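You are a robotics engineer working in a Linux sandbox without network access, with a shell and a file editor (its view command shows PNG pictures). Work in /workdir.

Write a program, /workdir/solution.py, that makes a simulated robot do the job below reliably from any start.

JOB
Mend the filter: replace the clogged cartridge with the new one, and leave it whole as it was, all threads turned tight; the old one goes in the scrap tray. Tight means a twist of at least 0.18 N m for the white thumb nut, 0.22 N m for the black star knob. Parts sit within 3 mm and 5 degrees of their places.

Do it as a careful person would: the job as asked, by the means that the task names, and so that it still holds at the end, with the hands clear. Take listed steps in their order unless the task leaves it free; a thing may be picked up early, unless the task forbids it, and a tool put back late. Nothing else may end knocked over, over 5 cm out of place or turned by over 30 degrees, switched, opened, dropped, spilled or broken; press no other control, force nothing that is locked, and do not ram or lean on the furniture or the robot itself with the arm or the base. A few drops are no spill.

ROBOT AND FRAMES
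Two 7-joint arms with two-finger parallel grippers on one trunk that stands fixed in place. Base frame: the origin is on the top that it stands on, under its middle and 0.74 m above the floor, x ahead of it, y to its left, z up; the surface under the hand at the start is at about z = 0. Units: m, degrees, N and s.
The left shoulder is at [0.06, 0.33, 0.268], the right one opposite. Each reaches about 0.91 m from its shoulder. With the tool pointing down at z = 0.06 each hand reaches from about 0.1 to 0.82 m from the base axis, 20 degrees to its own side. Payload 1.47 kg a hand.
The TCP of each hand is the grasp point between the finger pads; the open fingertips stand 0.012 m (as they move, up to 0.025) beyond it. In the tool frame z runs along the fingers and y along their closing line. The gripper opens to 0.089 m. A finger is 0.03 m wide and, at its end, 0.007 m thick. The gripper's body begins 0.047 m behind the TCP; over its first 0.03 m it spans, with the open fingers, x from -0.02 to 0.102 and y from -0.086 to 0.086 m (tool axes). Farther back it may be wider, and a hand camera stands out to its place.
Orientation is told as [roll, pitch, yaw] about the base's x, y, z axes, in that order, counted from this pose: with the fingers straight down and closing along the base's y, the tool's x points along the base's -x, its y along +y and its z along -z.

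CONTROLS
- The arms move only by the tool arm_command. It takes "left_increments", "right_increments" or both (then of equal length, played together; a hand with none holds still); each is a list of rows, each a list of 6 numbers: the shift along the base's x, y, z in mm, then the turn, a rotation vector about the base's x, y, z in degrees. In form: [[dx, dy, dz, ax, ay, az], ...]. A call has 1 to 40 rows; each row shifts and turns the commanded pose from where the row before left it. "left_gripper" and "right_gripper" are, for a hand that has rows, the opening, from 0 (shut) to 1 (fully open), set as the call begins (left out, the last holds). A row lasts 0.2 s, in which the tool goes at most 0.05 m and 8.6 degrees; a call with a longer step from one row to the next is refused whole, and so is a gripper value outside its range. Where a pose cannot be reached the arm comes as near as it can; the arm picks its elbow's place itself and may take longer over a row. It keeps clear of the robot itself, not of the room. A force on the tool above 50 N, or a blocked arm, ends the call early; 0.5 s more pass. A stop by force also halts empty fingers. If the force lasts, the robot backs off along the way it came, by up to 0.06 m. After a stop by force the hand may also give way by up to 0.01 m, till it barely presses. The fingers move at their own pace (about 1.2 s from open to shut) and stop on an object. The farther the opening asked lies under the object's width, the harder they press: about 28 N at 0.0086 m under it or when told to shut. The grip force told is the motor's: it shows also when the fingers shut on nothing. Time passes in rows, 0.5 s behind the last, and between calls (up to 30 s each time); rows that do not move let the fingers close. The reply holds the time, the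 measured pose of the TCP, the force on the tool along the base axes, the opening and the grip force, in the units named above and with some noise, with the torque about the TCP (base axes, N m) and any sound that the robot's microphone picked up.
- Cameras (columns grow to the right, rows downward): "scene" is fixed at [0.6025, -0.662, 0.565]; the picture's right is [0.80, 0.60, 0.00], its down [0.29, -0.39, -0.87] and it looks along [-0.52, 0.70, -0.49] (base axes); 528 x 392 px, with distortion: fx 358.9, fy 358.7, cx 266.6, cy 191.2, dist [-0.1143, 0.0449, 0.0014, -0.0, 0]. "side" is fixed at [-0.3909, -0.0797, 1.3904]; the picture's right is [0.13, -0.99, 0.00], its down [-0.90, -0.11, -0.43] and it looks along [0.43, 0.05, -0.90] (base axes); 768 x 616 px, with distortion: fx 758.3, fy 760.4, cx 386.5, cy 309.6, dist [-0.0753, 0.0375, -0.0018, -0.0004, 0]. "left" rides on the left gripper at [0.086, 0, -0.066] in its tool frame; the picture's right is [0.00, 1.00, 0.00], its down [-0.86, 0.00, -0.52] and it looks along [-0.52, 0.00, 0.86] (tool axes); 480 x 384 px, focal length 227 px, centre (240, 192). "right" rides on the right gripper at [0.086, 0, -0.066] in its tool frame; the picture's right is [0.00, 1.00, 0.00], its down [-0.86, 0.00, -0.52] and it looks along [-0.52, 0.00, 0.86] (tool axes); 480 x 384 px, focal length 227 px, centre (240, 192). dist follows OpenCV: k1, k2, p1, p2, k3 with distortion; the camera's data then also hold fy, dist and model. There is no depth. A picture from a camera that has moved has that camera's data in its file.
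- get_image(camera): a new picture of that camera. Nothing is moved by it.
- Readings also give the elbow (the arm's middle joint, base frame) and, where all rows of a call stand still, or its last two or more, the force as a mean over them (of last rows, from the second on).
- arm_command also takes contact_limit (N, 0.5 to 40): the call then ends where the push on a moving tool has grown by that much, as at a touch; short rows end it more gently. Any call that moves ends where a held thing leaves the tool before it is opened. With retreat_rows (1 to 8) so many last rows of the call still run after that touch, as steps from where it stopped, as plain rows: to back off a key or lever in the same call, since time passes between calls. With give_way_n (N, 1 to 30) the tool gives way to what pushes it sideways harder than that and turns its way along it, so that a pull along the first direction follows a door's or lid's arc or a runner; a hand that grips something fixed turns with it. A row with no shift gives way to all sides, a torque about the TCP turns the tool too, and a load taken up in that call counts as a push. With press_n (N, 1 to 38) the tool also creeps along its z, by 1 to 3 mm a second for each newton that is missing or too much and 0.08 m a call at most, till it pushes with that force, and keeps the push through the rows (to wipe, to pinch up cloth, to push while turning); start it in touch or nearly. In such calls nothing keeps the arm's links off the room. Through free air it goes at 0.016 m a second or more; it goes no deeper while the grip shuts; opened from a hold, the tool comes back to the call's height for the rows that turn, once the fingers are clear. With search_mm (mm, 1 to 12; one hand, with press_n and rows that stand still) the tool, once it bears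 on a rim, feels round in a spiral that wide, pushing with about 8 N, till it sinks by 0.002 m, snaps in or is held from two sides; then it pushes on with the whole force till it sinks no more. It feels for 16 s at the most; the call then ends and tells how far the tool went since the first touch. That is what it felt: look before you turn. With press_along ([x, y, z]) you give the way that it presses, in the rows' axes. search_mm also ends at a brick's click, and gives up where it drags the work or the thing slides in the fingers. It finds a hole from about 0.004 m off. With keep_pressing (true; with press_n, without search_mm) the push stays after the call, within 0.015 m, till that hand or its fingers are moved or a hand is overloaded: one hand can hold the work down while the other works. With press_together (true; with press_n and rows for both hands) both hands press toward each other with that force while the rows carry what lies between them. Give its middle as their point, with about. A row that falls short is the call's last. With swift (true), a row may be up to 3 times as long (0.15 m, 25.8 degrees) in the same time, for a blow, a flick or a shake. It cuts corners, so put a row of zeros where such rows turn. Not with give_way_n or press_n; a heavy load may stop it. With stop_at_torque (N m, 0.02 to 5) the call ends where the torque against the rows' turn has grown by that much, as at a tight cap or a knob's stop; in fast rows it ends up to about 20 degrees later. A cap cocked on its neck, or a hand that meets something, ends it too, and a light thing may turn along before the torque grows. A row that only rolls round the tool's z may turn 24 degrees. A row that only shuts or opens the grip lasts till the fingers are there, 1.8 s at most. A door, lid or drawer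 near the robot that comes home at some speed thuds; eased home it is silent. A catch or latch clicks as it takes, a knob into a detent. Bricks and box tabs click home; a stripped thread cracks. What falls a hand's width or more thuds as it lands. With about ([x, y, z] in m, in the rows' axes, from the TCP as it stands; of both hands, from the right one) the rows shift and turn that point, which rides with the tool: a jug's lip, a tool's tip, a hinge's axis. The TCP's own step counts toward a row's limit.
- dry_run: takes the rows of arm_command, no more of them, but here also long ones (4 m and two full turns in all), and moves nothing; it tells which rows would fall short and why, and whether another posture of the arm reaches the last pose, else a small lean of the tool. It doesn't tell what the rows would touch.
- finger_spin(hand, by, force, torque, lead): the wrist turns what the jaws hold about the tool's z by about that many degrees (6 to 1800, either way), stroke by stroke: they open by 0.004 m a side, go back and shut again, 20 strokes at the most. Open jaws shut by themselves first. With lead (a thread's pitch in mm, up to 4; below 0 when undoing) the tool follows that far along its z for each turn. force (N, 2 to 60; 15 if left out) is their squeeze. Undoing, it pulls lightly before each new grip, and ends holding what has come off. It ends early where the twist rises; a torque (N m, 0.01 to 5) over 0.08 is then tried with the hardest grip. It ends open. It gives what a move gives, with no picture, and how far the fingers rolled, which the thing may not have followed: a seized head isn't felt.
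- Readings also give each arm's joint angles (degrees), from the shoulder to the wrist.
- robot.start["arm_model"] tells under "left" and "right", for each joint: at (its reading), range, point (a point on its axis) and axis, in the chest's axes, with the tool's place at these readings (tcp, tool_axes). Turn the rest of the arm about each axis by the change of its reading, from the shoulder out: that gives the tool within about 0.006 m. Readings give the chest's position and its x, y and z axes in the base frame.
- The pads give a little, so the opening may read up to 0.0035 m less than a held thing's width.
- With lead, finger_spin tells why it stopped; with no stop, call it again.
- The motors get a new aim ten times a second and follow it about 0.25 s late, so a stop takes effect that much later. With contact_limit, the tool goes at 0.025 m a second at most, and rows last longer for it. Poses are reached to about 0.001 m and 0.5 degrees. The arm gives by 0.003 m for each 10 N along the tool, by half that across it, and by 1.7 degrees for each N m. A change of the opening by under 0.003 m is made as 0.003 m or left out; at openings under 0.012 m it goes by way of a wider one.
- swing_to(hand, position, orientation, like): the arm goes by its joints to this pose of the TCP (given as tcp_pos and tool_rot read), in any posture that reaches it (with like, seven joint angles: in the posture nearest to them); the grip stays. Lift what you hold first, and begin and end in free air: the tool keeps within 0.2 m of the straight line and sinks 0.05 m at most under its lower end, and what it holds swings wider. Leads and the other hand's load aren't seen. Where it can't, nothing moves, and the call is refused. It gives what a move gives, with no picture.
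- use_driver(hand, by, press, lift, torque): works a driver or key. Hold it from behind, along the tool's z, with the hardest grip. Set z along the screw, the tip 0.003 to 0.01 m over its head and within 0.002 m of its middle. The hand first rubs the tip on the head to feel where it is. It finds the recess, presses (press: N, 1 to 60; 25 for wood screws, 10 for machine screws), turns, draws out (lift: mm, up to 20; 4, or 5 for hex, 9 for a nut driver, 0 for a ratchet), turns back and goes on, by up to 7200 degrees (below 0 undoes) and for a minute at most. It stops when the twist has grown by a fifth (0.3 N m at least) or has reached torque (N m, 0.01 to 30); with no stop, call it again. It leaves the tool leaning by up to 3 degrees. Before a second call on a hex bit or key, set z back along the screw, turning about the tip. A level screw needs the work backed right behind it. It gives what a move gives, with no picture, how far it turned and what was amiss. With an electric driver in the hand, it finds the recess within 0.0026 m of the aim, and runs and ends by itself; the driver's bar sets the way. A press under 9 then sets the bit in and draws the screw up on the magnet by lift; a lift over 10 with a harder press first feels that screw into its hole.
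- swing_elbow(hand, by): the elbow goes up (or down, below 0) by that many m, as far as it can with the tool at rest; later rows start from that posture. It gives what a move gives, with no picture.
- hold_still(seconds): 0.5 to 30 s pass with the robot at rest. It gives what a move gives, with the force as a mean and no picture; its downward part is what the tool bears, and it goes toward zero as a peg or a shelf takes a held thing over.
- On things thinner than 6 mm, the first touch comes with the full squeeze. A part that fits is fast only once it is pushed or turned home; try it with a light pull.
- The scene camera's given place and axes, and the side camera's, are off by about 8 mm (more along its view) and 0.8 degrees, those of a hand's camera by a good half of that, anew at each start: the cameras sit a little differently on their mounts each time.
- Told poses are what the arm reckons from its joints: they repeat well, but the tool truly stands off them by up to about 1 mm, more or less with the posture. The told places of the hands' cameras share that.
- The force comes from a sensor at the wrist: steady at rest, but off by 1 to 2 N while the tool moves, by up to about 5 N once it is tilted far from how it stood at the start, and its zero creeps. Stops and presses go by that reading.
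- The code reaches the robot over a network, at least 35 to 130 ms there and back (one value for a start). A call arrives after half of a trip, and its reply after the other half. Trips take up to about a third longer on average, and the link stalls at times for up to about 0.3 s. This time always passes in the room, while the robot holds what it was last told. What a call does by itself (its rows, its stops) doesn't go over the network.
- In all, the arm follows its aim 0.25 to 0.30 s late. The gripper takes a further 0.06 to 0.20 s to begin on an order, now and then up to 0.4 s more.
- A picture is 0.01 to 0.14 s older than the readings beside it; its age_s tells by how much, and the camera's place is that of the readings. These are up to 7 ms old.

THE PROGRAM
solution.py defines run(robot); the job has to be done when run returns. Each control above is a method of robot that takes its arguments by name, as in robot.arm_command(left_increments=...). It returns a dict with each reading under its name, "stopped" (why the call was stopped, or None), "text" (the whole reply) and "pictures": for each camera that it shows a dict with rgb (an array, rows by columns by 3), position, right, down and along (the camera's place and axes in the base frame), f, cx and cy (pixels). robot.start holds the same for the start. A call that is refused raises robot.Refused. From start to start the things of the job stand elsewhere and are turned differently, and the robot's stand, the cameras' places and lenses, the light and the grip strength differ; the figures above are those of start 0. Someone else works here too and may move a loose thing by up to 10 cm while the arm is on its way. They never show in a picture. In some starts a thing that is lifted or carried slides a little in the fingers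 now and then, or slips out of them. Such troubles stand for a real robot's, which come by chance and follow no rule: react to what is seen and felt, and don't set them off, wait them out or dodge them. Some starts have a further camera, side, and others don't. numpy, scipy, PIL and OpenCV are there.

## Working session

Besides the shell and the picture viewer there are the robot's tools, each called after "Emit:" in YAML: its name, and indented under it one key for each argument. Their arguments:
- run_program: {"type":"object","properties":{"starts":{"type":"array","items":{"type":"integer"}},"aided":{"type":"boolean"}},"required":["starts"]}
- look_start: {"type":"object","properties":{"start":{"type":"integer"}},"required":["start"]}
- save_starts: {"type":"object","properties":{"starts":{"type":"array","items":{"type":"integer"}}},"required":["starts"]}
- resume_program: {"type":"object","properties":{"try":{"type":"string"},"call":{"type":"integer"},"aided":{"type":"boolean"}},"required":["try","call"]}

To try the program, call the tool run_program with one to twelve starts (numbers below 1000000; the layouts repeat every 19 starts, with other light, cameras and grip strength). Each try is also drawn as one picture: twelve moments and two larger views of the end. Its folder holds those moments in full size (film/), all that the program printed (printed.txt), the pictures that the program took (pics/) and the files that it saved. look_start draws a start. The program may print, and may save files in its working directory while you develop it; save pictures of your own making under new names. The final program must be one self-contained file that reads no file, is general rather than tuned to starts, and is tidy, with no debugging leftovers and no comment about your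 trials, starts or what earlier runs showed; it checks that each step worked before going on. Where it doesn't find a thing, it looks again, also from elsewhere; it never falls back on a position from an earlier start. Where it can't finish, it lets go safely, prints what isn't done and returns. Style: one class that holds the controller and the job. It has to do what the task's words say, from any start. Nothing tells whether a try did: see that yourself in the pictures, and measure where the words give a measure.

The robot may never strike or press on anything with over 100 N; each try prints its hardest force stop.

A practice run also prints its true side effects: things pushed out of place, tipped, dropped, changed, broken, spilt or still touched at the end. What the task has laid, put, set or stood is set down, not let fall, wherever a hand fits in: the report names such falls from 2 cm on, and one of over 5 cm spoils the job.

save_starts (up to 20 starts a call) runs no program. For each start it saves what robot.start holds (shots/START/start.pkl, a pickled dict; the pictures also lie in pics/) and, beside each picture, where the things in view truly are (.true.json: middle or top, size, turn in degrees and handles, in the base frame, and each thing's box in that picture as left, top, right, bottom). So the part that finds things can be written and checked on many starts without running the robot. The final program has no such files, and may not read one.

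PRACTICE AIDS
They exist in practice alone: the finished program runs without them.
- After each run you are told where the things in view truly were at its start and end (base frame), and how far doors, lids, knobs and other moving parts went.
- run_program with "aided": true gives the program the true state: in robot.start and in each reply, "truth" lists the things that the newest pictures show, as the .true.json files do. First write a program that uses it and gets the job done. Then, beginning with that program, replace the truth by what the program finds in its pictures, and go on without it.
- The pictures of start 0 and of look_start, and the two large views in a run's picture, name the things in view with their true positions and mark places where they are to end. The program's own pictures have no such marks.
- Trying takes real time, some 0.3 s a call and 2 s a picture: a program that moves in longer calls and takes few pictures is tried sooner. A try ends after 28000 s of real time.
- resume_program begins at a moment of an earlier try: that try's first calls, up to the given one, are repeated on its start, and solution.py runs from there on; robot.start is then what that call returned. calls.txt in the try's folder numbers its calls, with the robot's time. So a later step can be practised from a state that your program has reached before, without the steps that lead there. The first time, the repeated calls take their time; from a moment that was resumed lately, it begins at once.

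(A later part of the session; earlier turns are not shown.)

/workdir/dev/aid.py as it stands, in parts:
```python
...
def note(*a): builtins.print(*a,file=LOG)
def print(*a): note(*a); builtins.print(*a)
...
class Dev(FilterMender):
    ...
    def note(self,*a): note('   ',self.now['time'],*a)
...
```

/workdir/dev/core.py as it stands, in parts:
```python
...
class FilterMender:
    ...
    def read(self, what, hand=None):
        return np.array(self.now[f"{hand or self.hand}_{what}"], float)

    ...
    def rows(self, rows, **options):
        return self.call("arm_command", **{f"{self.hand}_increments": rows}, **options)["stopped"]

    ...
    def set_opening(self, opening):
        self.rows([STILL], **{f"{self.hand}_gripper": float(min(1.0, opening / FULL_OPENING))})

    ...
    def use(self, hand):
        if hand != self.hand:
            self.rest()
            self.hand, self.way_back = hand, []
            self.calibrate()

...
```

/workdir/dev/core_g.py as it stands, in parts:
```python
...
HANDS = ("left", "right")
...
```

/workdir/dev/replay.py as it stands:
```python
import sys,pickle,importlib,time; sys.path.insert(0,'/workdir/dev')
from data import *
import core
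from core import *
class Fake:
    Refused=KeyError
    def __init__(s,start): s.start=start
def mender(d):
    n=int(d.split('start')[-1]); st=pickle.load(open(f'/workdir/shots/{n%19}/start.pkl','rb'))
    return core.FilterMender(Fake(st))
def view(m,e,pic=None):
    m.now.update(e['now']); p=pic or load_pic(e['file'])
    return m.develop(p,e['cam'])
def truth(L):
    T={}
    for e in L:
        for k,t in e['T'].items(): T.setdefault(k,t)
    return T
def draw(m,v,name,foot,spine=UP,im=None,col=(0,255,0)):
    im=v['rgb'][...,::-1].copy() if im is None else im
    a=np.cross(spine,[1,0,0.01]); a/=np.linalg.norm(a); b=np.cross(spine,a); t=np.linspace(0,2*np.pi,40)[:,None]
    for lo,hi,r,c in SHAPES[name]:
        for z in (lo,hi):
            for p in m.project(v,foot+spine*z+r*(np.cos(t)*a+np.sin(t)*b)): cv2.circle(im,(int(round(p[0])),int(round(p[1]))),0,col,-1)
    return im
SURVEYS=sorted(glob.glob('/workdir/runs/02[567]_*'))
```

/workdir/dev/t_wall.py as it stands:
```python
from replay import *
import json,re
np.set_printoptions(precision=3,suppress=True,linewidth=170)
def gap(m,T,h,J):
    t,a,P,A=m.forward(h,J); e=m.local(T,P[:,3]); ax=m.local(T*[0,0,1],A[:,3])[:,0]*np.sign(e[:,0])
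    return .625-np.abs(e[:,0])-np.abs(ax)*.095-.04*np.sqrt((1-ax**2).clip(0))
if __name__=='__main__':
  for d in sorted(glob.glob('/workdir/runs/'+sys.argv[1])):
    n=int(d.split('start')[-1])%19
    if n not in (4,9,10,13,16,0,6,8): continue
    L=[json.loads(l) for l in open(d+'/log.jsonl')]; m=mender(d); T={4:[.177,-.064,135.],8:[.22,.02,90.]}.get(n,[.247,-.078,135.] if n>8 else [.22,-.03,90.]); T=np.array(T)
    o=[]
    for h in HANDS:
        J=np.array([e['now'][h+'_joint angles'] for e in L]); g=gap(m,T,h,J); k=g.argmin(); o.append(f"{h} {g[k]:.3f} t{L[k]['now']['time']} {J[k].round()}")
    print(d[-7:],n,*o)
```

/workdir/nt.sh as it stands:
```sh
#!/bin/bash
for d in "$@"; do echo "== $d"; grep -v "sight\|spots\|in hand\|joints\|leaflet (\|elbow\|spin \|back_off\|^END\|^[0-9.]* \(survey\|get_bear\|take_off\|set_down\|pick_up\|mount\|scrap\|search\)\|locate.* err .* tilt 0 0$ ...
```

Emit:
run_program:
  starts: [73,85,86,89,81,64,74,75,63,65,68,80]
  aided: true

```text
start 73: the program ran to its end; ended at 1142 s after 256 calls; force stops 0; side effects: none; picture: runs/039_start73/film.png
truly, at the start (base frame, m): cartridge middle [0.371, -0.173, 0.03], turned 163.0 degrees; clear filter bell middle [0.247, -0.078, 0.091], turned -45.0 degrees; white thumb nut middle [0.247, -0.078, 0.104], turned -45.0 degrees; black star knob middle [0.247, -0.078, 0.161], turned -45.0 degrees; clogged cartridge middle [0.247, -0.078, 0.064], turned -45.0 degrees; filter scrap top [0.025, 0.173, 0.004], turned -45.0 degrees; leaflet middle [0.468, 0.04, 0.133], turned -46.0 degrees
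truly, at the end (base frame, m): cartridge middle [0.248, -0.078, 0.064], turned 103.0 degrees; clear filter bell middle [0.248, -0.077, 0.091], turned -48.0 degrees; white thumb nut middle [0.247, -0.078, 0.104], turned 21.0 degrees; black star knob middle [0.247, -0.078, 0.161], turned -33.0 degrees; clogged cartridge middle [0.021, 0.17, 0.034], turned -33.0 degrees; filter scrap top [0.025, 0.173, 0.004], turned -45.0 degrees

start 85: the program ran to its end; ended at 1170 s after 289 calls; force stops 0; side effects: none; picture: runs/039_start85/film.png
truly, at the start (base frame, m): cartridge middle [0.336, -0.159, 0.03], turned 90.0 degrees; clear filter bell middle [0.247, -0.078, 0.091], turned -45.0 degrees; white thumb nut middle [0.247, -0.078, 0.104], turned -45.0 degrees; black star knob middle [0.247, -0.078, 0.161], turned -45.0 degrees; clogged cartridge middle [0.247, -0.078, 0.064], turned -45.0 degrees; filter scrap top [0.025, 0.173, 0.004], turned -45.0 degrees; leaflet middle [0.489, 0.025, 0.133], turned -37.0 degrees
truly, at the end (base frame, m): cartridge middle [0.247, -0.078, 0.064], turned 20.0 degrees; clear filter bell middle [0.247, -0.078, 0.091], turned -49.0 degrees; white thumb nut middle [0.247, -0.078, 0.104], turned -168.0 degrees; black star knob middle [0.247, -0.078, 0.161], turned -34.0 degrees; clogged cartridge middle [0.026, 0.171, 0.034], turned -114.0 degrees; filter scrap top [0.025, 0.173, 0.004], turned -45.0 degrees

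start 86: the program ran to its end; ended at 1183 s after 280 calls; force stops 0; side effects: none; picture: runs/039_start86/film.png
truly, at the start (base frame, m): cartridge middle [0.328, -0.203, 0.03], turned 8.0 degrees; clear filter bell middle [0.247, -0.078, 0.091], turned -45.0 degrees; white thumb nut middle [0.247, -0.078, 0.104], turned -45.0 degrees; black star knob middle [0.247, -0.078, 0.161], turned -45.0 degrees; clogged cartridge middle [0.247, -0.078, 0.064], turned -45.0 degrees; filter scrap top [0.025, 0.173, 0.004], turned -45.0 degrees; leaflet middle [0.481, -0.04, 0.133], turned -54.0 degrees
truly, at the end (base frame, m): cartridge middle [0.248, -0.078, 0.064], turned -59.0 degrees; clear filter bell middle [0.247, -0.078, 0.091], turned -49.0 degrees; white thumb nut middle [0.247, -0.078, 0.104], turned -92.0 degrees; black star knob middle [0.247, -0.078, 0.161], turned 92.0 degrees; clogged cartridge middle [0.031, 0.167, 0.034], turned -94.0 degrees; filter scrap top [0.025, 0.173, 0.004], turned -45.0 degrees

start 89: the program ran to its end; ended at 1112 s after 267 calls; force stops 0; side effects: none; picture: runs/039_start89/film.png
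truly, at the start (base frame, m): cartridge middle [0.358, -0.32, 0.03], turned -16.0 degrees; clear filter bell middle [0.247, -0.078, 0.091], turned -45.0 degrees; white thumb nut middle [0.247, -0.078, 0.104], turned -45.0 degrees; black star knob middle [0.247, -0.078, 0.161], turned -45.0 degrees; clogged cartridge middle [0.247, -0.078, 0.064], turned -45.0 degrees; filter scrap top [0.025, 0.173, 0.004], turned -45.0 degrees; leaflet middle [0.565, -0.059, 0.133], turned -61.0 degrees
truly, at the end (base frame, m): cartridge middle [0.248, -0.078, 0.064], turned -124.0 degrees; clear filter bell middle [0.248, -0.078, 0.091], turned -46.0 degrees; white thumb nut middle [0.247, -0.078, 0.104], turned 143.0 degrees; black star knob middle [0.247, -0.078, 0.161], turned 44.0 degrees; clogged cartridge middle [0.034, 0.175, 0.034], turned -50.0 degrees; filter scrap top [0.025, 0.173, 0.004], turned -45.0 degrees

start 81: the program ran to its end; ended at 1067 s after 242 calls; force stops 0; side effects: none; picture: runs/039_start81/film.png
truly, at the start (base frame, m): cartridge middle [0.215, -0.269, 0.03], turned -119.0 degrees; clear filter bell middle [0.22, -0.03, 0.091], turned -90.0 degrees; white thumb nut middle [0.22, -0.03, 0.104], turned -90.0 degrees; black star knob middle [0.22, -0.03, 0.161], turned -90.0 degrees; clogged cartridge middle [0.22, -0.03, 0.064], turned -90.0 degrees; filter scrap top [0.24, 0.305, 0.004], turned -90.0 degrees; leaflet middle [0.479, -0.108, 0.133], turned -94.0 degrees; scrap tray middle [0.24, 0.305, 0.015], turned -90.0 degrees
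truly, at the end (base frame, m): cartridge middle [0.22, -0.031, 0.064], turned 152.0 degrees; clear filter bell middle [0.219, -0.029, 0.091], turned -89.0 degrees; white thumb nut middle [0.22, -0.03, 0.104], turned 79.0 degrees; black star knob middle [0.22, -0.03, 0.161], turned 52.0 degrees; clogged cartridge middle [0.246, 0.306, 0.034], turned -20.0 degrees; filter scrap top [0.24, 0.305, 0.004], turned -90.0 degrees

start 64: the program ran to its end; ended at 1101 s after 242 calls; force stops 0; side effects: none; picture: runs/039_start64/film.png
truly, at the start (base frame, m): cartridge middle [0.193, -0.249, 0.03], turned -59.0 degrees; clear filter bell middle [0.22, -0.03, 0.091], turned -90.0 degrees; white thumb nut middle [0.22, -0.03, 0.104], turned -90.0 degrees; black star knob middle [0.22, -0.03, 0.161], turned -90.0 degrees; clogged cartridge middle [0.22, -0.03, 0.064], turned -90.0 degrees; filter scrap top [0.24, 0.305, 0.004], turned -90.0 degrees; leaflet middle [0.481, -0.198, 0.133], turned -96.0 degrees
truly, at the end (base frame, m): cartridge middle [0.22, -0.03, 0.064], turned -158.0 degrees; clear filter bell middle [0.221, -0.03, 0.091], turned -87.0 degrees; white thumb nut middle [0.22, -0.03, 0.104], turned 78.0 degrees; black star knob middle [0.22, -0.03, 0.161], turned 60.0 degrees; clogged cartridge middle [0.242, 0.307, 0.034], turned -26.0 degrees; filter scrap top [0.24, 0.305, 0.004], turned -90.0 degrees

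start 74: the program ran to its end; ended at 1113 s after 247 calls; force stops 0; side effects: none; picture: runs/039_start74/film.png
truly, at the start (base frame, m): cartridge middle [0.138, -0.198, 0.03], turned -174.0 degrees; clear filter bell middle [0.22, 0.02, 0.091], turned -90.0 degrees; white thumb nut middle [0.22, 0.02, 0.104], turned -90.0 degrees; black star knob middle [0.22, 0.02, 0.161], turned -90.0 degrees; clogged cartridge middle [0.22, 0.02, 0.064], turned -90.0 degrees; filter scrap top [0.24, 0.355, 0.004], turned -90.0 degrees; leaflet middle [0.436, -0.232, 0.133], turned -103.0 degrees; scrap tray middle [0.24, 0.355, 0.015], turned -90.0 degrees
truly, at the end (base frame, m): cartridge middle [0.22, 0.02, 0.064], turned 74.0 degrees; clear filter bell middle [0.22, 0.021, 0.091], turned -93.0 degrees; white thumb nut middle [0.22, 0.02, 0.104], turned 74.0 degrees; black star knob middle [0.22, 0.02, 0.161], turned 47.0 degrees; clogged cartridge middle [0.241, 0.356, 0.034], turned -31.0 degrees; filter scrap top [0.24, 0.355, 0.004], turned -90.0 degrees

start 75: the program ran to its end; ended at 1073 s after 245 calls; force stops 0; side effects: none; picture: runs/039_start75/film.png
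truly, at the start (base frame, m): cartridge middle [0.137, -0.179, 0.03], turned 76.0 degrees; clear filter bell middle [0.22, -0.03, 0.091], turned -90.0 degrees; white thumb nut middle [0.22, -0.03, 0.104], turned -90.0 degrees; black star knob middle [0.22, -0.03, 0.161], turned -90.0 degrees; clogged cartridge middle [0.22, -0.03, 0.064], turned -90.0 degrees; filter scrap top [0.24, 0.305, 0.004], turned -90.0 degrees; leaflet middle [0.426, -0.335, 0.133], turned -91.0 degrees; scrap tray middle [0.24, 0.305, 0.015], turned -90.0 degrees
truly, at the end (base frame, m): cartridge middle [0.22, -0.03, 0.064], turned -29.0 degrees; clear filter bell middle [0.22, -0.03, 0.091], turned 0.0 degrees; white thumb nut middle [0.22, -0.03, 0.104], turned 76.0 degrees; black star knob middle [0.22, -0.03, 0.161], turned 50.0 degrees; clogged cartridge middle [0.243, 0.305, 0.034], turned -27.0 degrees; filter scrap top [0.24, 0.305, 0.004], turned -90.0 degrees

start 63: the program ran to its end; ended at 1148 s after 266 calls; force stops 0; side effects: none; picture: runs/039_start63/film.png
truly, at the start (base frame, m): cartridge middle [0.255, -0.208, 0.03], turned -50.0 degrees; clear filter bell middle [0.22, -0.03, 0.091], turned -90.0 degrees; white thumb nut middle [0.22, -0.03, 0.104], turned -90.0 degrees; black star knob middle [0.22, -0.03, 0.161], turned -90.0 degrees; clogged cartridge middle [0.22, -0.03, 0.064], turned -90.0 degrees; filter scrap top [0.24, 0.305, 0.004], turned -90.0 degrees; leaflet middle [0.464, -0.34, 0.133], turned -82.0 degrees; scrap tray middle [0.24, 0.305, 0.015], turned -90.0 degrees
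truly, at the end (base frame, m): cartridge middle [0.22, -0.03, 0.064], turned -177.0 degrees; clear filter bell middle [0.221, -0.03, 0.091], turned -79.0 degrees; white thumb nut middle [0.22, -0.03, 0.104], turned -118.0 degrees; black star knob middle [0.22, -0.03, 0.161], turned 62.0 degrees; clogged cartridge middle [0.245, 0.309, 0.034], turned -50.0 degrees; filter scrap top [0.24, 0.305, 0.004], turned -90.0 degrees

start 65: the program ran to its end; ended at 1069 s after 243 calls; force stops 0; side effects: none; picture: runs/039_start65/film.png
truly, at the start (base frame, m): cartridge middle [0.265, -0.12, 0.03], turned -121.0 degrees; clear filter bell middle [0.22, 0.02, 0.091], turned -90.0 degrees; white thumb nut middle [0.22, 0.02, 0.104], turned -90.0 degrees; black star knob middle [0.22, 0.02, 0.161], turned -90.0 degrees; clogged cartridge middle [0.22, 0.02, 0.064], turned -90.0 degrees; filter scrap top [0.24, 0.355, 0.004], turned -90.0 degrees; leaflet middle [0.493, -0.199, 0.133], turned -104.0 degrees; scrap tray middle [0.24, 0.355, 0.015], turned -90.0 degrees
truly, at the end (base frame, m): cartridge middle [0.22, 0.02, 0.064], turned -121.0 degrees; clear filter bell middle [0.22, 0.021, 0.091], turned -90.0 degrees; white thumb nut middle [0.22, 0.02, 0.104], turned 87.0 degrees; black star knob middle [0.22, 0.02, 0.161], turned 35.0 degrees; clogged cartridge middle [0.244, 0.36, 0.034], turned -50.0 degrees; filter scrap top [0.24, 0.355, 0.004], turned -90.0 degrees

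start 68: the program ran to its end; ended at 1085 s after 236 calls; force stops 0; side effects: none; picture: runs/039_start68/film.png
truly, at the start (base frame, m): cartridge middle [0.271, -0.145, 0.03], turned -101.0 degrees; clear filter bell middle [0.22, -0.03, 0.091], turned -90.0 degrees; white thumb nut middle [0.22, -0.03, 0.104], turned -90.0 degrees; black star knob middle [0.22, -0.03, 0.161], turned -90.0 degrees; clogged cartridge middle [0.22, -0.03, 0.064], turned -90.0 degrees; filter scrap top [0.24, 0.305, 0.004], turned -90.0 degrees; leaflet middle [0.504, -0.178, 0.133], turned -103.0 degrees
truly, at the end (base frame, m): cartridge middle [0.22, -0.03, 0.064], turned -112.0 degrees; clear filter bell middle [0.22, -0.029, 0.091], turned -85.0 degrees; white thumb nut middle [0.22, -0.03, 0.104], turned 79.0 degrees; black star knob middle [0.22, -0.03, 0.161], turned 56.0 degrees; clogged cartridge middle [0.245, 0.304, 0.034], turned -84.0 degrees; filter scrap top [0.24, 0.305, 0.004], turned -90.0 degrees

start 80: the program ran to its end; ended at 1097 s after 255 calls; force stops 0; side effects: none; picture: runs/039_start80/film.png
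truly, at the start (base frame, m): cartridge middle [0.248, 0.069, 0.03], turned 3.0 degrees; clear filter bell middle [0.177, -0.064, 0.091], turned 135.0 degrees; white thumb nut middle [0.177, -0.064, 0.104], turned 135.0 degrees; black star knob middle [0.177, -0.064, 0.161], turned 135.0 degrees; clogged cartridge middle [0.177, -0.064, 0.064], turned 135.0 degrees; filter scrap top [0.4, -0.315, 0.004], turned 135.0 degrees; scrap tray middle [0.4, -0.315, 0.015], turned 135.0 degrees
truly, at the end (base frame, m): cartridge middle [0.177, -0.064, 0.064], turned -56.0 degrees; clear filter bell middle [0.176, -0.064, 0.091], turned 135.0 degrees; white thumb nut middle [0.177, -0.064, 0.104], turned -43.0 degrees; black star knob middle [0.177, -0.064, 0.161], turned -89.0 degrees; clogged cartridge middle [0.4, -0.327, 0.034], turned -126.0 degrees; filter scrap top [0.4, -0.315, 0.004], turned 135.0 degrees
```

```bash
cd /workdir && W=175 ./nt.sh runs/039_* | grep -v "STOPPED stopped in row 3" | sed 's/stopped in row 3 (.* hand): it sank.*//; s/ \+/ /g' | cut -c1-150; cat > dev/t_wall2.py <<'E'
from t_wall import *
for d in sorted(glob.glob('/workdir/runs/'+sys.argv[1])):
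    n=int(d.split('start')[-1])%19
    if n not in (4,9,10,13,16): continue
    M=np.loadtxt(d+'/moves.txt'); m=mender(d); T=np.array({4:[.177,-.064,135.]}.get(n,[.247,-.078,135.]))
    o=[]
    for i,h in enumerate(HANDS):
        R=M[M[:,1]==i]
        if len(R):
            g=gap(m,T,h,R[:,2:]); k=g.argmin(); o.append(f"{h} {g[k]:.3f} t{R[k,0]} {R[k,2:].round()}")
    print(d[-7:],n,*o)
E
cd dev && OMP_NUM_THREADS=1 python3 t_wall2.py '039_*'
```

```text
== runs/039_start63
 670.8 SEARCHED nut 
 852.6 MOVED clear filter bell [0.471, -0.006, 0.057] [0.569, -0.003, 0.057] 0 tcp [ 0.4716 -0.0057 0.1596]
 852.6 locate bell [0.06] [0.569, -0.003, 0.057] 0
TROUBLE pick_up the bell is not where it should be
 883.5 examine bell [ 0.5699 -0.003 0.103 ] [329.29 0.48] [ 0.5695 -0.0021 0.0005] [0. 0. 1.] tilt 0 [[0.569, -0.003, 0.057], 0]
 883.5 FOUND bell [ 0.5695 -0.0021 0.0005] [0. 0. 1.] err [0.5 0.9 0. ] tilt 0 0
== runs/039_start64
 611.5 LONG PLAN new cartridge 61 0.29 [ 0.1957 -0.2472 0.101 ] [ 0.2218 -0.0356 0.2387]
 885.7 SEARCHED bell None [ 0.2195 -0.0316 0.1584]
 892.9 SEARCHED bell 
== runs/039_start65
 260.8 SLID before knob [-0.2 0.3 8.3] 1
 267.8 SLID after knob [-0.2 -0.4 8.4] 1
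 523.4 SLID before nut [0.5 0.9 3.7] 2
 532.4 SLID after nut [-0.3 -0.6 3.7] 1
== runs/039_start68
== runs/039_start73
== runs/039_start74
 611.1 LONG PLAN new cartridge 91 0.58 [ 0.1375 -0.1969 0.1005] [0.2214 0.0153 0.2387]
 625.0 SLID after new cartridge [ 3.9 -1.3 -0. ] 0
 651.7 SEARCHED new cartridge None [0.219 0.0208 0.0848]
 901.3 SEARCHED bell 
== runs/039_start75
 289.8 SLID before bell [ 0. 0.1 13.3] 0
 296.6 SLID after bell [-0.1 -0.5 12.5] 0
TROUBLE set_down something is under the bell
 302.2 SLID before bell [ 0.8 -0.1 13.3] 0
 308.8 SLID after bell [ 0.5 -0.1 12.2] 0
 600.6 LONG PLAN new cartridge 69 0.3 [ 0.1402 -0.176 0.1009] [ 0.2214 -0.0341 0.2387]
== runs/039_start80
== runs/039_start81
== runs/039_start85
 697.5 CALL FAILED arm_command the nut slipped out of the fingers [0.1726 0.0718 0.2003] thud
TROUBLE mount the nut slipped out of the fingers
 721.2 examine nut [0.1786 0.0692 0.012 ] [276.07 0.48] [ 0.1768 0.0683 -0. ] [-0. 0. 1.] tilt 0 [[0.176, 0.069, 0.01], 0]
 721.2 FOUND nut [ 0.1768 0.0683 -0. ] [-0. 0. 1.] err [ 0.8 -0.7 -0. ] tilt 0 0
== runs/039_start86
 574.7 CALL FAILED arm_command the nut slipped out of the fingers [ 0.3469 -0.351 0.2001] thud
TROUBLE set_down the nut slipped out of the fingers
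 601.3 examine nut [ 0.3506 -0.334 0.012 ] [253.83 0.46] [ 0.3501 -0.3337 0.0006] [0. 0. 1.] tilt 0 [[0.351, -0.334, 0.01], 0]
 601.3 FOUND nut [ 0.3501 -0.3337 0.0006] [0. 0. 1.] err [-0.9 0.3 0.6] tilt 0 0
 700.9 SEARCHED new cartridge 
 967.4 SEARCHED bell 
== runs/039_start89
 633.3 swing off [33. 18. 0. 72. 16. 88. 73.] [31.6 17.6 1.4 72.6 15.9 88.3 73. ] 0.002062780099436009
 708.2 SEARCHED nut 
start73 16 left 0.007 t634.9 [ 76. -33.  11. 151.  13.  94.  10.] right 0.293 t567.5 [ 110.  -47.  -47.  145.  -33.   74. -168.]
start80 4 left 0.111 t17.6 [  39.  -30.   -1.  107.   13.  118. -138.] right 0.378 t47.5 [ 68. -29.  -0. 139.  -0.  70.  -7.]
start85 9 left 0.013 t636.0 [ 80. -35.   2. 153.  13.  93.  19.] right 0.269 t562.7 [ 119.  -54.  -51.  144.  -40.   80. -168.]
start86 10 left 0.032 t642.9 [ 72. -26.  15. 157.  14.  81.   7.] right 0.246 t283.9 [ 127.  -64.  -58.  145.  -50.   85. -172.]
start89 13 left 0.030 t624.3 [ 74. -27.  12. 158.  13.  81.   8.] right 0.261 t557.3 [ 121.  -57.  -52.  143.  -42.   82. -169.]
```

```bash
cd /workdir && ls runs/039_start68 && grep -n "finger_spin" runs/039_start68/calls.txt | cut -c1-260; tail -12 runs/039_start68/calls.txt | cut -c1-200; grep "spin " runs/039_start68/notes.txt; ls runs | head -50 | tr '\n' ' '; ls dev
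```

```text
calls.txt
film
film.png
log.jsonl
moves.txt
notes.txt
pics
printed.txt
solution.py
36:36 144.7 s finger_spin
37:37 210.4 s finger_spin
38:38 257.8 s finger_spin
81:81 413.9 s finger_spin
82:82 476.1 s finger_spin
83:83 523.3 s finger_spin
170:170 726.8 s finger_spin
171:171 789.1 s finger_spin
172:172 824.1 s finger_spin
228:228 971.5 s finger_spin
229:229 1035.2 s finger_spin
230:230 1072.1 s finger_spin
225 901.5 s arm_command
226 902.4 s arm_command
227 904.1 s arm_command
228 971.5 s finger_spin
229 1035.2 s finger_spin
230 1072.1 s finger_spin
231 1073.5 s arm_command
232 1074.8 s arm_command
233 1080.3 s arm_command
234 1081.2 s swing_elbow
235 1083.0 s swing_to
236 1084.7 s swing_to
    257.8 spin it has come off its th 0.1891
    523.3 spin it has come off its th 0.1379
    824.1 spin the twist at the wrist 0.1262
    1072.1 spin the twist at the wrist 0.181
002_start2 003_start2 004_start2 005_start2 006_start2 007_start2 008_start2 009_start2 010_start2 011_start2 012_start2 013_start2 014_start2 015_start2 016_start2 017_start2 018_start2 019_start2 020_start2 021_start2 022_start2 023_start0 023_start1 023_start4 023_start9 024_start0 024_start1 024_start10 024_start11 024_start12 024_start13 024_start3 024_start5 024_start6 024_start7 024_start8 024_start9 025_start1 026_start0 026_start10 026_start2 026_start3 026_start4 026_start5 026_start6 026_start7 026_start8 026_start9 027_start11 027_start12 aid.py
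aid_old.py
b2.py
base.py
bias.pkl
c1.py
c2.py
c3.py
c4.py
c5.py
c6.py
c7.py
c8.py
c9.py
cal.pkl
core.py
core_b.py
core_c.py
core_d.py
core_e.py
core_f.py
core_g.py
core_old.py
crop.py
data.py
drop.py
e1.py
e2.py
kin.py
mont.py
plan_test.py
replay.py
survey_only.py
t1.py
t2.py
t3.py
t_bias.py
t_bias2.py
t_cal.py
t_exam.py
t_exam2.py
t_leaf.py
t_lie.py
t_q.py
t_r2.py
t_rim.py
t_routes.py
t_scrap.py
t_spots.py
t_stuck.py
t_tab.py
t_top.py
t_wall.py
t_wall2.py
t_wood.py
t_wood2.py
t_x.py
vis.py
```

```bash
cd /workdir && cat > dev/measure.py <<'E'
import numpy as np
def run(robot):
    s=robot.start
    print(s['text'][:700])
    h=min(('left','right'),key=lambda h:s[h+'_tcp_pos'][2])
    def go(rows,**k): return robot.arm_command(**{h+'_increments':rows},**k)
    def yaw():
        r=robot.get_image(camera='scene')
        return {t['name'][:11]:t.get('yaw') for t in r.get('truth') or [] if 'knob' in t['name'] or 'nut' in t['name']}
    nut=s[h+'_tcp_pos'][2]<.15
    r=go([[0]*6],**{h+'_gripper':0.0}); r=go([[0]*6]*4)
    m0=r[h+'_moment'][2]; print('grip',r[h+'_opening'],r[h+'_grasp_force'],m0,yaw())
    for sign,limit,n in ((-1,.26 if nut else .32,14),(1,.6,30)):
        for i in range(n):
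            r=go([[0,0,0,0,0,sign*.6]]+[[0]*6]*3); m=r[h+'_moment'][2]-m0
            print(sign,r[h+'_tool_rot'][2],round(m,3),yaw() if i%3==2 else '')
            if -sign*m>limit: break
        print('after',yaw())
E
cp dev/measure.py solution.py
```

```text
(no output)
```

Emit:
resume_program:
  try: "runs/039_start68"
  call: 172
  aided: true

```text
start 68: the program ran to its end; ended at 893 s after 63 calls; force stops 0; side effects: filter nut is still touched; picture: runs/040_start68/film.png
truly, at the start (base frame, m): cartridge middle [0.271, -0.145, 0.03], turned -101.0 degrees; clear filter bell middle [0.22, -0.03, 0.091], turned -90.0 degrees; white thumb nut middle [0.22, -0.03, 0.104], turned -90.0 degrees; black star knob middle [0.22, -0.03, 0.161], turned -90.0 degrees; clogged cartridge middle [0.22, -0.03, 0.064], turned -90.0 degrees; filter scrap top [0.24, 0.305, 0.004], turned -90.0 degrees; leaflet middle [0.504, -0.178, 0.133], turned -103.0 degrees
truly, at the end (base frame, m): cartridge middle [0.22, -0.03, 0.064], turned -112.0 degrees; clear filter bell middle [0.444, 0.146, 0.057], turned -45.0 degrees; white thumb nut middle [0.22, -0.03, 0.104], turned 87.0 degrees; black star knob middle [0.345, 0.12, 0.014], turned 125.0 degrees; clogged cartridge middle [0.245, 0.304, 0.034], turned -84.0 degrees; filter scrap top [0.24, 0.305, 0.004], turned -90.0 degrees; leaflet middle [0.504, -0.178, 0.133], turned -103.0 degrees; scrap tray middle [0.24, 0.305, 0.015], turned -90.0 degrees
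time: 824.1
left_tcp_pos: [0.2201, -0.031, 0.126]
left_tool_rot: [-0.4, -1.0, 155.0]
left_contact_force: [0.5, 0.0, -0.1]
left_mean force: [0.61, -0.02, -0.05]
left_moment: [0.02, 0.05, 0.0]
left_opening: 0.0412
left_grasp_force: 0.0
left_joint angles: [31.7, -5.7, 34.1, 140.3, 5.0, 45.7, 37.0]
left_elbow: [0.056, 0.2981, 0.5639]
right_tcp_pos: [0.2898, -0.3094, 0.6191]
right_tool_rot: [0.0, 0.2, -90.0]
right_contact_force: [0.4, -0.2, 0.3]
right_mean force: [0.38, -0.14, 0.49]
right_moment: [0.04, 0.06, -0.02]
right_opening: 0.0888
right_grasp_force: 0.1
right_joint angles: [7.4, -15.1, -1.6, 58.7, -0.2, 136.4, -84.2]
right_elbow: [0.035, -0.3351, 0.5649]
chest position: [-0.0001, -0.0, 0.2
grip 0.0273 28.1 0.17 {'white thumb': 79.0, 'black star ': 125.0}
-1 154.7 0.13 
-1 154.0 0.15 
-1 153.4 0.11 {'white thumb': 79.0, 'black star ': 125.0}
-1 152.8 0.17 
-1 152.2 0.23 
-1 151.6 0.2 {'white thumb': 78.0, 'black star ': 125.0}
-1 150.9 -0.1 
-1 150.6 0.12 
-1 149.9 -0.12 {'white thumb': 77.0, 'black star ': 125.0}
-1 149.2 0.23 
-1 148.5 0.2 
-1 147.8 0.11 {'white thumb': 75.0, 'black star ': 125.0}
-1 147.6 0.04 
-1 146.9 0.07 
after {'white thumb': 75.0, 'black star ': 125.0}
1 146.9 -0.3 
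1 147.4 -0.38 
1 147.8 -0.05 {'white thumb': 75.0, 'black star ': 125.0}
1 148.6 -0.27 
1 149.0 -0.24 
1 149.7 -0.22 {'white thumb': 75.0, 'black star ': 125.0}
1 150.1 -0.34 
1 150.7 -0.26 
1 151.3 -0.35 {'white thumb': 75.0, 'black star ': 125.0}
1 151.9 -0.36 
1 152.5 -0.33 
1 153.1 -0.49 {'white thumb': 77.0, 'black star ': 125.0}
1 153.8 -0.36 
1 154.5 -0.52 
1 155.1 -0.42 {'white thumb': 79.0, 'black star ': 125.0}
1 155.4 -0.47 
1 156.0 -0.4 
1 156.7 -0.46 {'white thumb': 80.0, 'black star ': 125.0}
1 157.4 -0.47 
1 158.1 -0.42 
1 158.3 -0.4 {'white thumb': 81.0, 'black star ': 125.0}
1 159.0 -0.28 
1 159.7 -0.35 
1 160.4 -0.23 {'white thumb': 83.0, 'black star ': 125.0}
1 161.1 -0.34 
1 161.5 -0.27 
1 162.2 -0.35 {'white thumb': 85.0, 'black star ': 125.0}
1 162.9 -0.3 
1 163.2 -0.28 
1 164.0 -0.33 {'white thumb': 87.0, 'black star ': 125.0}
after {'white thumb': 87.0, 'black star ': 125.0}
```

Emit:
resume_program:
  try: "runs/039_start68"
  call: 230
  aided: true

```text
start 68: the program ran to its end; ended at 1123 s after 46 calls; force stops 0; side effects: filter knob is still touched; picture: runs/041_start68/film.png
truly, at the start (base frame, m): cartridge middle [0.271, -0.145, 0.03], turned -101.0 degrees; clear filter bell middle [0.22, -0.03, 0.091], turned -90.0 degrees; white thumb nut middle [0.22, -0.03, 0.104], turned -90.0 degrees; black star knob middle [0.22, -0.03, 0.161], turned -90.0 degrees; clogged cartridge middle [0.22, -0.03, 0.064], turned -90.0 degrees; filter scrap top [0.24, 0.305, 0.004], turned -90.0 degrees; leaflet middle [0.504, -0.178, 0.133], turned -103.0 degrees
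truly, at the end (base frame, m): cartridge middle [0.22, -0.03, 0.064], turned -112.0 degrees; clear filter bell middle [0.22, -0.029, 0.091], turned -85.0 degrees; white thumb nut middle [0.22, -0.03, 0.104], turned 79.0 degrees; black star knob middle [0.22, -0.03, 0.161], turned 78.0 degrees; clogged cartridge middle [0.245, 0.304, 0.034], turned -84.0 degrees; filter scrap top [0.24, 0.305, 0.004], turned -90.0 degrees; leaflet middle [0.504, -0.178, 0.133], turned -103.0 degrees; scrap tray middle [0.24, 0.305, 0.015], turned -90.0 degrees
time: 1071.0
left_tcp_pos: [0.2193, -0.0303, 0.182]
left_tool_rot: [0.1, -0.3, 136.7]
left_contact_force: [0.5, 0.0, -0.2]
left_mean force: [0.66, 0.01, -0.28]
left_moment: [0.02, 0.06, 0.0]
left_opening: 0.0548
left_grasp_force: 0.0
left_joint angles: [33.2, -13.0, 31.7, 136.5, 8.5, 55.2, 16.0]
left_elbow: [0.026, 0.3191, 0.5639]
right_tcp_pos: [0.2897, -0.3095, 0.6191]
right_tool_rot: [0.0, 0.2, -90.0]
right_contact_force: [0.1, -0.2, 0.2]
right_mean force: [0.05, -0.14, 0.37]
right_moment: [0.04, 0.01, -0.02]
right_opening: 0.0888
right_grasp_force: 0.1
right_joint angles: [7.5, -15.1, -1.6, 58.7, -0.3, 136.4, -84.3]
right_elbow: [0.035, -0.3351, 0.5649]
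chest position: [-0.0001, -0.0, 0.
grip 0.0372 27.4 -0.24 {'white thumb': 79.0, 'black star ': 61.0}
-1 136.5 0.7 
after {'white thumb': 79.0, 'black star ': 61.0}
1 136.7 0.36 
1 137.1 -0.17 
1 137.9 0.16 {'white thumb': 79.0, 'black star ': 62.0}
1 138.3 0.08 
1 139.1 -0.13 
1 139.5 -0.18 {'white thumb': 79.0, 'black star ': 64.0}
1 140.4 0.0 
1 140.6 0.0 
1 141.5 0.17 {'white thumb': 79.0, 'black star ': 66.0}
1 141.8 0.14 
1 142.7 0.07 
1 143.1 0.34 {'white thumb': 79.0, 'black star ': 67.0}
1 144.0 -0.11 
1 144.3 -0.05 
1 145.2 0.18 {'white thumb': 79.0, 'black star ': 69.0}
1 145.4 0.11 
1 146.2 0.19 
1 146.7 0.0 {'white thumb': 79.0, 'black star ': 71.0}
1 147.5 0.3 
1 147.8 0.02 
1 148.7 0.17 {'white thumb': 79.0, 'black star ': 72.0}
1 148.9 0.13 
1 149.7 0.07 
1 150.6 0.07 {'white thumb': 79.0, 'black star ': 74.0}
1 150.9 0.01 
1 151.6 0.13 
1 152.0 0.09 {'white thumb': 79.0, 'black star ': 76.0}
1 152.8 0.07 
1 153.2 0.0 
1 154.1 0.09 {'white thumb': 79.0, 'black star ': 78.0}
after {'white thumb': 79.0, 'black star ': 78.0}
```

```bash
cd /workdir && cat > dev/measure.py <<'E'
import numpy as np
def run(robot):
    s=robot.start
    h=min(('left','right'),key=lambda h:s[h+'_tcp_pos'][2])
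    nut=s[h+'_tcp_pos'][2]<.15
    def go(rows,**k): return robot.arm_command(**{h+'_increments':rows},**k)
    def yaw():
        r=robot.get_image(camera=h)
        return [t.get('yaw') for t in r.get('truth') or [] if ('nut' if nut else 'knob') in t['name']]
    def mean(n=10):
        v=[robot.hold_still(seconds=.5)[h+'_moment'][2] for _ in range(n)]
        return round(np.mean(v),3),round(np.std(v),2)
    print('nut' if nut else 'knob',s['stopped'],'open',mean(4),yaw())
    r=go([[0]*6],**{h+'_gripper':0.0}); print('grip',mean(),yaw())
    for i in range(7):
        r=go([[0,0,0,0,0,-1.2]]+[[0]*6]*2); print(r[h+'_tool_rot'][2],mean(),yaw(),r.get('heard') or '')
E
cp dev/measure.py solution.py; for s in 63 75 85; do echo $s $(grep finger_spin runs/039_start$s/calls.txt | cut -d' ' -f1); done
```

```text
63 37 38 39 80 81 82 175 176 177 258 259 260
75 35 36 37 83 84 85 180 181 182 237 238 239
85 39 40 41 92 93 94 227 228 229 281 282 283
```

Emit:
resume_program:
  try: "runs/039_start68"
  call: 230
  aided: true

```text
start 68: the program ran to its end; ended at 1177 s after 101 calls; force stops 0; side effects: filter knob is still touched; picture: runs/042_start68/film.png
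truly, at the start (base frame, m): cartridge middle [0.271, -0.145, 0.03], turned -101.0 degrees; clear filter bell middle [0.22, -0.03, 0.091], turned -90.0 degrees; white thumb nut middle [0.22, -0.03, 0.104], turned -90.0 degrees; black star knob middle [0.22, -0.03, 0.161], turned -90.0 degrees; clogged cartridge middle [0.22, -0.03, 0.064], turned -90.0 degrees; filter scrap top [0.24, 0.305, 0.004], turned -90.0 degrees; leaflet middle [0.504, -0.178, 0.133], turned -103.0 degrees
truly, at the end (base frame, m): cartridge middle [0.22, -0.03, 0.064], turned -112.0 degrees; clear filter bell middle [0.22, -0.029, 0.091], turned -85.0 degrees; white thumb nut middle [0.22, -0.03, 0.104], turned 79.0 degrees; black star knob middle [0.22, -0.03, 0.161], turned 55.0 degrees; clogged cartridge middle [0.245, 0.304, 0.034], turned -84.0 degrees; filter scrap top [0.24, 0.305, 0.004], turned -90.0 degrees; leaflet middle [0.504, -0.178, 0.133], turned -103.0 degrees; scrap tray middle [0.24, 0.305, 0.015], turned -90.0 degrees
knob the twist at the wrist rose to the torque asked for open (np.float64(0.005), np.float64(0.0)) [61.0]
grip (np.float64(-0.004), np.float64(0.27)) [61.0]
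135.9 (np.float64(0.014), np.float64(0.22)) [61.0] 
135.0 (np.float64(0.108), np.float64(0.27)) [60.0] 
133.7 (np.float64(0.211), np.float64(0.24)) [59.0] 
132.7 (np.float64(0.081), np.float64(0.31)) [58.0] 
131.3 (np.float64(0.01), np.float64(0.28)) [57.0] 
130.3 (np.float64(0.151), np.float64(0.33)) [56.0] 
129.0 (np.float64(0.207), np.float64(0.23)) [55.0]
```

Emit:
resume_program:
  try: "runs/039_start68"
  call: 172
  aided: true

```text
start 68: the program ran to its end; ended at 928 s after 101 calls; force stops 0; side effects: filter nut is still touched; picture: runs/043_start68/film.png
truly, at the start (base frame, m): cartridge middle [0.271, -0.145, 0.03], turned -101.0 degrees; clear filter bell middle [0.22, -0.03, 0.091], turned -90.0 degrees; white thumb nut middle [0.22, -0.03, 0.104], turned -90.0 degrees; black star knob middle [0.22, -0.03, 0.161], turned -90.0 degrees; clogged cartridge middle [0.22, -0.03, 0.064], turned -90.0 degrees; filter scrap top [0.24, 0.305, 0.004], turned -90.0 degrees; leaflet middle [0.504, -0.178, 0.133], turned -103.0 degrees
truly, at the end (base frame, m): cartridge middle [0.22, -0.03, 0.064], turned -112.0 degrees; clear filter bell middle [0.444, 0.146, 0.057], turned -45.0 degrees; white thumb nut middle [0.22, -0.03, 0.104], turned 74.0 degrees; black star knob middle [0.345, 0.12, 0.014], turned 125.0 degrees; clogged cartridge middle [0.245, 0.304, 0.034], turned -84.0 degrees; filter scrap top [0.24, 0.305, 0.004], turned -90.0 degrees; leaflet middle [0.504, -0.178, 0.133], turned -103.0 degrees; scrap tray middle [0.24, 0.305, 0.015], turned -90.0 degrees
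nut the twist at the wrist rose to the torque asked for open (np.float64(0.0), np.float64(0.0)) [79.0]
grip (np.float64(0.003), np.float64(0.12)) [79.0]
154.1 (np.float64(0.068), np.float64(0.08)) [79.0] 
152.9 (np.float64(0.05), np.float64(0.11)) [78.0] 
151.8 (np.float64(0.043), np.float64(0.11)) [78.0] 
150.5 (np.float64(0.05), np.float64(0.14)) [77.0] 
149.3 (np.float64(0.194), np.float64(0.12)) [76.0] 
147.9 (np.float64(0.098), np.float64(0.15)) [75.0] 
147.0 (np.float64(0.09), np.float64(0.15)) [74.0]
```

```bash
cd /workdir && cat > dev/measure.py <<'E'
import numpy as np, json
def run(robot):
    s=robot.start
    h=min(('left','right'),key=lambda h:s[h+'_tcp_pos'][2])
    nut=s[h+'_tcp_pos'][2]<.15
    def go(rows,**k): return robot.arm_command(**{h+'_increments':rows},**k)
    def yaw():
        r=robot.get_image(camera=h)
        return [t.get('yaw') for t in r.get('truth') or [] if ('nut' if nut else 'knob') in t['name']][0]
    print('nut' if nut else 'knob',yaw(),s[h+'_tool_rot'])
    go([[0]*6],**{h+'_gripper':0.0}); D=[]
    for sign,n in ((1,70),(-1,110)):
        for i in range(n):
            r=go([[0,0,0,0,0,sign*1.0]])
            D.append([sign,r['time'],r[h+'_tool_rot'][2],*r[h+'_moment'],*r[h+'_contact_force'],r[h+'_opening']])
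            if r.get('heard') or r['stopped']: print(i,r.get('heard'),r['stopped'])
            if i%10==9:
                v=np.array(D[-10:]); print(sign,v[-1,2],yaw(),v[:,5].mean().round(2),v[:,5].std().round(2),v[:,6:9].mean(0).round(1),v[-1,-1])
    np.savetxt('curve.txt',D)
E
cp dev/measure.py solution.py
```

```text
(no output)
```

Emit:
resume_program:
  try: "runs/039_start68"
  call: 172
  aided: true

```text
start 68: the program ran to its end; ended at 983 s after 200 calls; force stops 0; side effects: filter nut is still touched; picture: runs/044_start68/film.png
truly, at the start (base frame, m): cartridge middle [0.271, -0.145, 0.03], turned -101.0 degrees; clear filter bell middle [0.22, -0.03, 0.091], turned -90.0 degrees; white thumb nut middle [0.22, -0.03, 0.104], turned -90.0 degrees; black star knob middle [0.22, -0.03, 0.161], turned -90.0 degrees; clogged cartridge middle [0.22, -0.03, 0.064], turned -90.0 degrees; filter scrap top [0.24, 0.305, 0.004], turned -90.0 degrees; leaflet middle [0.504, -0.178, 0.133], turned -103.0 degrees
truly, at the end (base frame, m): cartridge middle [0.22, -0.03, 0.064], turned -112.0 degrees; clear filter bell middle [0.444, 0.146, 0.057], turned -45.0 degrees; white thumb nut middle [0.22, -0.03, 0.104], turned 71.0 degrees; black star knob middle [0.345, 0.12, 0.014], turned 125.0 degrees; clogged cartridge middle [0.245, 0.304, 0.034], turned -84.0 degrees; filter scrap top [0.24, 0.305, 0.004], turned -90.0 degrees; leaflet middle [0.504, -0.178, 0.133], turned -103.0 degrees; scrap tray middle [0.24, 0.305, 0.015], turned -90.0 degrees
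nut 79.0 [-0.4, -1.0, 155.0]
1 164.5 88.0 -0.24 0.04 [ 0.8 -0.1  0.3] 0.0273
1 174.4 98.0 -0.15 0.04 [0.4 0.2 0.5] 0.0273
1 -175.3 108.0 -0.06 0.04 [0.2 0.6 0.8] 0.0273
1 -165.5 118.0 -0.02 0.01 [ 0.6 -0.2  0. ] 0.0273
1 -155.3 129.0 -0.02 0.01 [-0.5  2.5  1. ] 0.0273
1 -145.2 139.0 -0.03 0.01 [-0.8  3.6  1.3] 0.0273
1 -135.3 149.0 -0.02 0.02 [-0.8  4.2  1.5] 0.0273
-1 -145.2 139.0 0.0 0.01 [-0.8  4.5  1.6] 0.0273
-1 -155.0 130.0 0.02 0.01 [-1.1  4.1  1.5] 0.0273
-1 -165.1 120.0 0.02 0.01 [-0.4  2.3  0.7] 0.0273
-1 -175.0 110.0 0.02 0.01 [0.4 0.2 0.2] 0.0273
-1 175.1 100.0 0.06 0.05 [0.1 0.  0.2] 0.0273
-1 165.0 90.0 0.15 0.06 [ 0.4 -0.1  0.5] 0.0269
-1 155.5 81.0 0.24 0.07 [ 0.4 -0.4  0. ] 0.0273
-1 145.7 74.0 0.35 0.1 [ 0.2 -0.3  0.1] 0.0273
-1 135.3 71.0 0.39 0.07 [ 0.4 -0.3  0.1] 0.0279
-1 125.3 71.0 0.26 0.05 [ 0.5 -0.1  0. ] 0.0275
-1 115.5 71.0 0.18 0.09 [ 0.2 -0.3  0.2] 0.0269
```

Emit:
resume_program:
  try: "runs/039_start68"
  call: 230
  aided: true

```text
start 68: the program ran to its end; ended at 1231 s after 200 calls; force stops 0; side effects: filter knob is still touched; picture: runs/045_start68/film.png
truly, at the start (base frame, m): cartridge middle [0.271, -0.145, 0.03], turned -101.0 degrees; clear filter bell middle [0.22, -0.03, 0.091], turned -90.0 degrees; white thumb nut middle [0.22, -0.03, 0.104], turned -90.0 degrees; black star knob middle [0.22, -0.03, 0.161], turned -90.0 degrees; clogged cartridge middle [0.22, -0.03, 0.064], turned -90.0 degrees; filter scrap top [0.24, 0.305, 0.004], turned -90.0 degrees; leaflet middle [0.504, -0.178, 0.133], turned -103.0 degrees
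truly, at the end (base frame, m): cartridge middle [0.22, -0.03, 0.064], turned -112.0 degrees; clear filter bell middle [0.22, -0.029, 0.091], turned -85.0 degrees; white thumb nut middle [0.22, -0.03, 0.104], turned 79.0 degrees; black star knob middle [0.22, -0.03, 0.161], turned 42.0 degrees; clogged cartridge middle [0.245, 0.304, 0.034], turned -84.0 degrees; filter scrap top [0.24, 0.305, 0.004], turned -90.0 degrees; leaflet middle [0.504, -0.178, 0.133], turned -103.0 degrees; scrap tray middle [0.24, 0.305, 0.015], turned -90.0 degrees
knob 61.0 [0.1, -0.3, 136.7]
1 146.2 70.0 -0.33 0.13 [0.1 0.3 0.5] 0.0372
1 156.4 80.0 -0.21 0.07 [ 1.  -0.2 -0.2] 0.0372
1 166.6 90.0 -0.17 0.04 [ 0.7 -0.2 -0.2] 0.0372
1 176.6 100.0 -0.1 0.02 [ 0.8 -0.1 -0.2] 0.0372
1 -173.3 110.0 -0.04 0.01 [ 0.8 -0.2 -0.3] 0.0372
1 -163.4 120.0 -0.03 0.01 [ 0.7 -0.3 -0.3] 0.0372
1 -153.4 130.0 -0.03 0.01 [ 0.7 -0.2 -0.4] 0.0372
-1 -162.9 121.0 0.04 0.01 [ 0.6 -0.1 -0.4] 0.0372
-1 -172.9 111.0 0.03 0.01 [ 0.6 -0.2 -0.3] 0.0372
-1 177.2 101.0 0.03 0.02 [ 0.7 -0.2 -0.3] 0.0372
-1 167.3 91.0 0.11 0.03 [ 0.7 -0.2 -0.3] 0.0372
-1 157.1 81.0 0.18 0.04 [ 0.6 -0.3 -0.3] 0.0372
-1 147.5 72.0 0.24 0.12 [ 0.6 -0.4 -0.2] 0.0372
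-1 137.4 63.0 0.26 0.13 [ 0.4 -0.8 -0.3] 0.0372
-1 127.7 55.0 0.28 0.32 [ 1.  -1.3 -2.4] 0.0372
-1 118.2 47.0 0.57 0.29 [ 0.2 -1.2 -3.4] 0.0376
-1 108.4 44.0 0.63 0.18 [-0.2  0.5 -4.3] 0.038
-1 98.2 42.0 0.73 0.08 [ 0.  -0.4 -4.7] 0.038
```

```bash
cd /workdir && cat > dev/tight.py <<'E'
_tighten=Dev.tighten
def tighten(self):
    _tighten(self)
    name,self.held=self.held,None; h=self.hand
    def yaw():
        r=self.robot.get_image(camera=h)
        return [t.get('yaw') for t in r.get('truth') or [] if name in t['name']][0]
    y0=yaw(); self.set_opening(0); force=float(self.read('grasp_force')); D=[]; a0=self.read('tool_rot')[2]; j=self.read('joint angles')[6]
    for i in range(45):
        self.rows([[0,0,0,0,0,1.5]]); D.append([(self.read('tool_rot')[2]-a0)%360,-self.read('moment')[2]])
    D=np.array(D); turned=(yaw()-y0)%360; D[:,0]-=D[-1,0]-turned
    run=np.median(D[-5:,1]); use=(gaussian_filter1d(D[:,1],1.5)>run+.02)&(D[:,0]>3)
    k,b=np.polyfit(D[use,0],D[use,1],1,w=1/(.03+np.linspace(.1,0,use.sum())))
    note('TIGHT',name,'grip',force,'torque',round(b,3),'slope',round(-k,4),'seat',round((run-b)/k),'run',round(run,3),'yaw',y0,'slip',round(D[0,0]-1.5,1),'j7',j)
    np.savetxt(name+'_curve.txt',D)
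    self.rows([[0,0,0,0,0,-1.5]]*22); self.rows([[0,0,0,0,0,-1.5]]*23)
    self.held=name
Dev.tighten=tighten
E
cat dev/core.py dev/aid.py dev/tight.py > solution.py && python3 -c "import ast;ast.parse(open('solution.py').read())"
```

```text
(no output)
```

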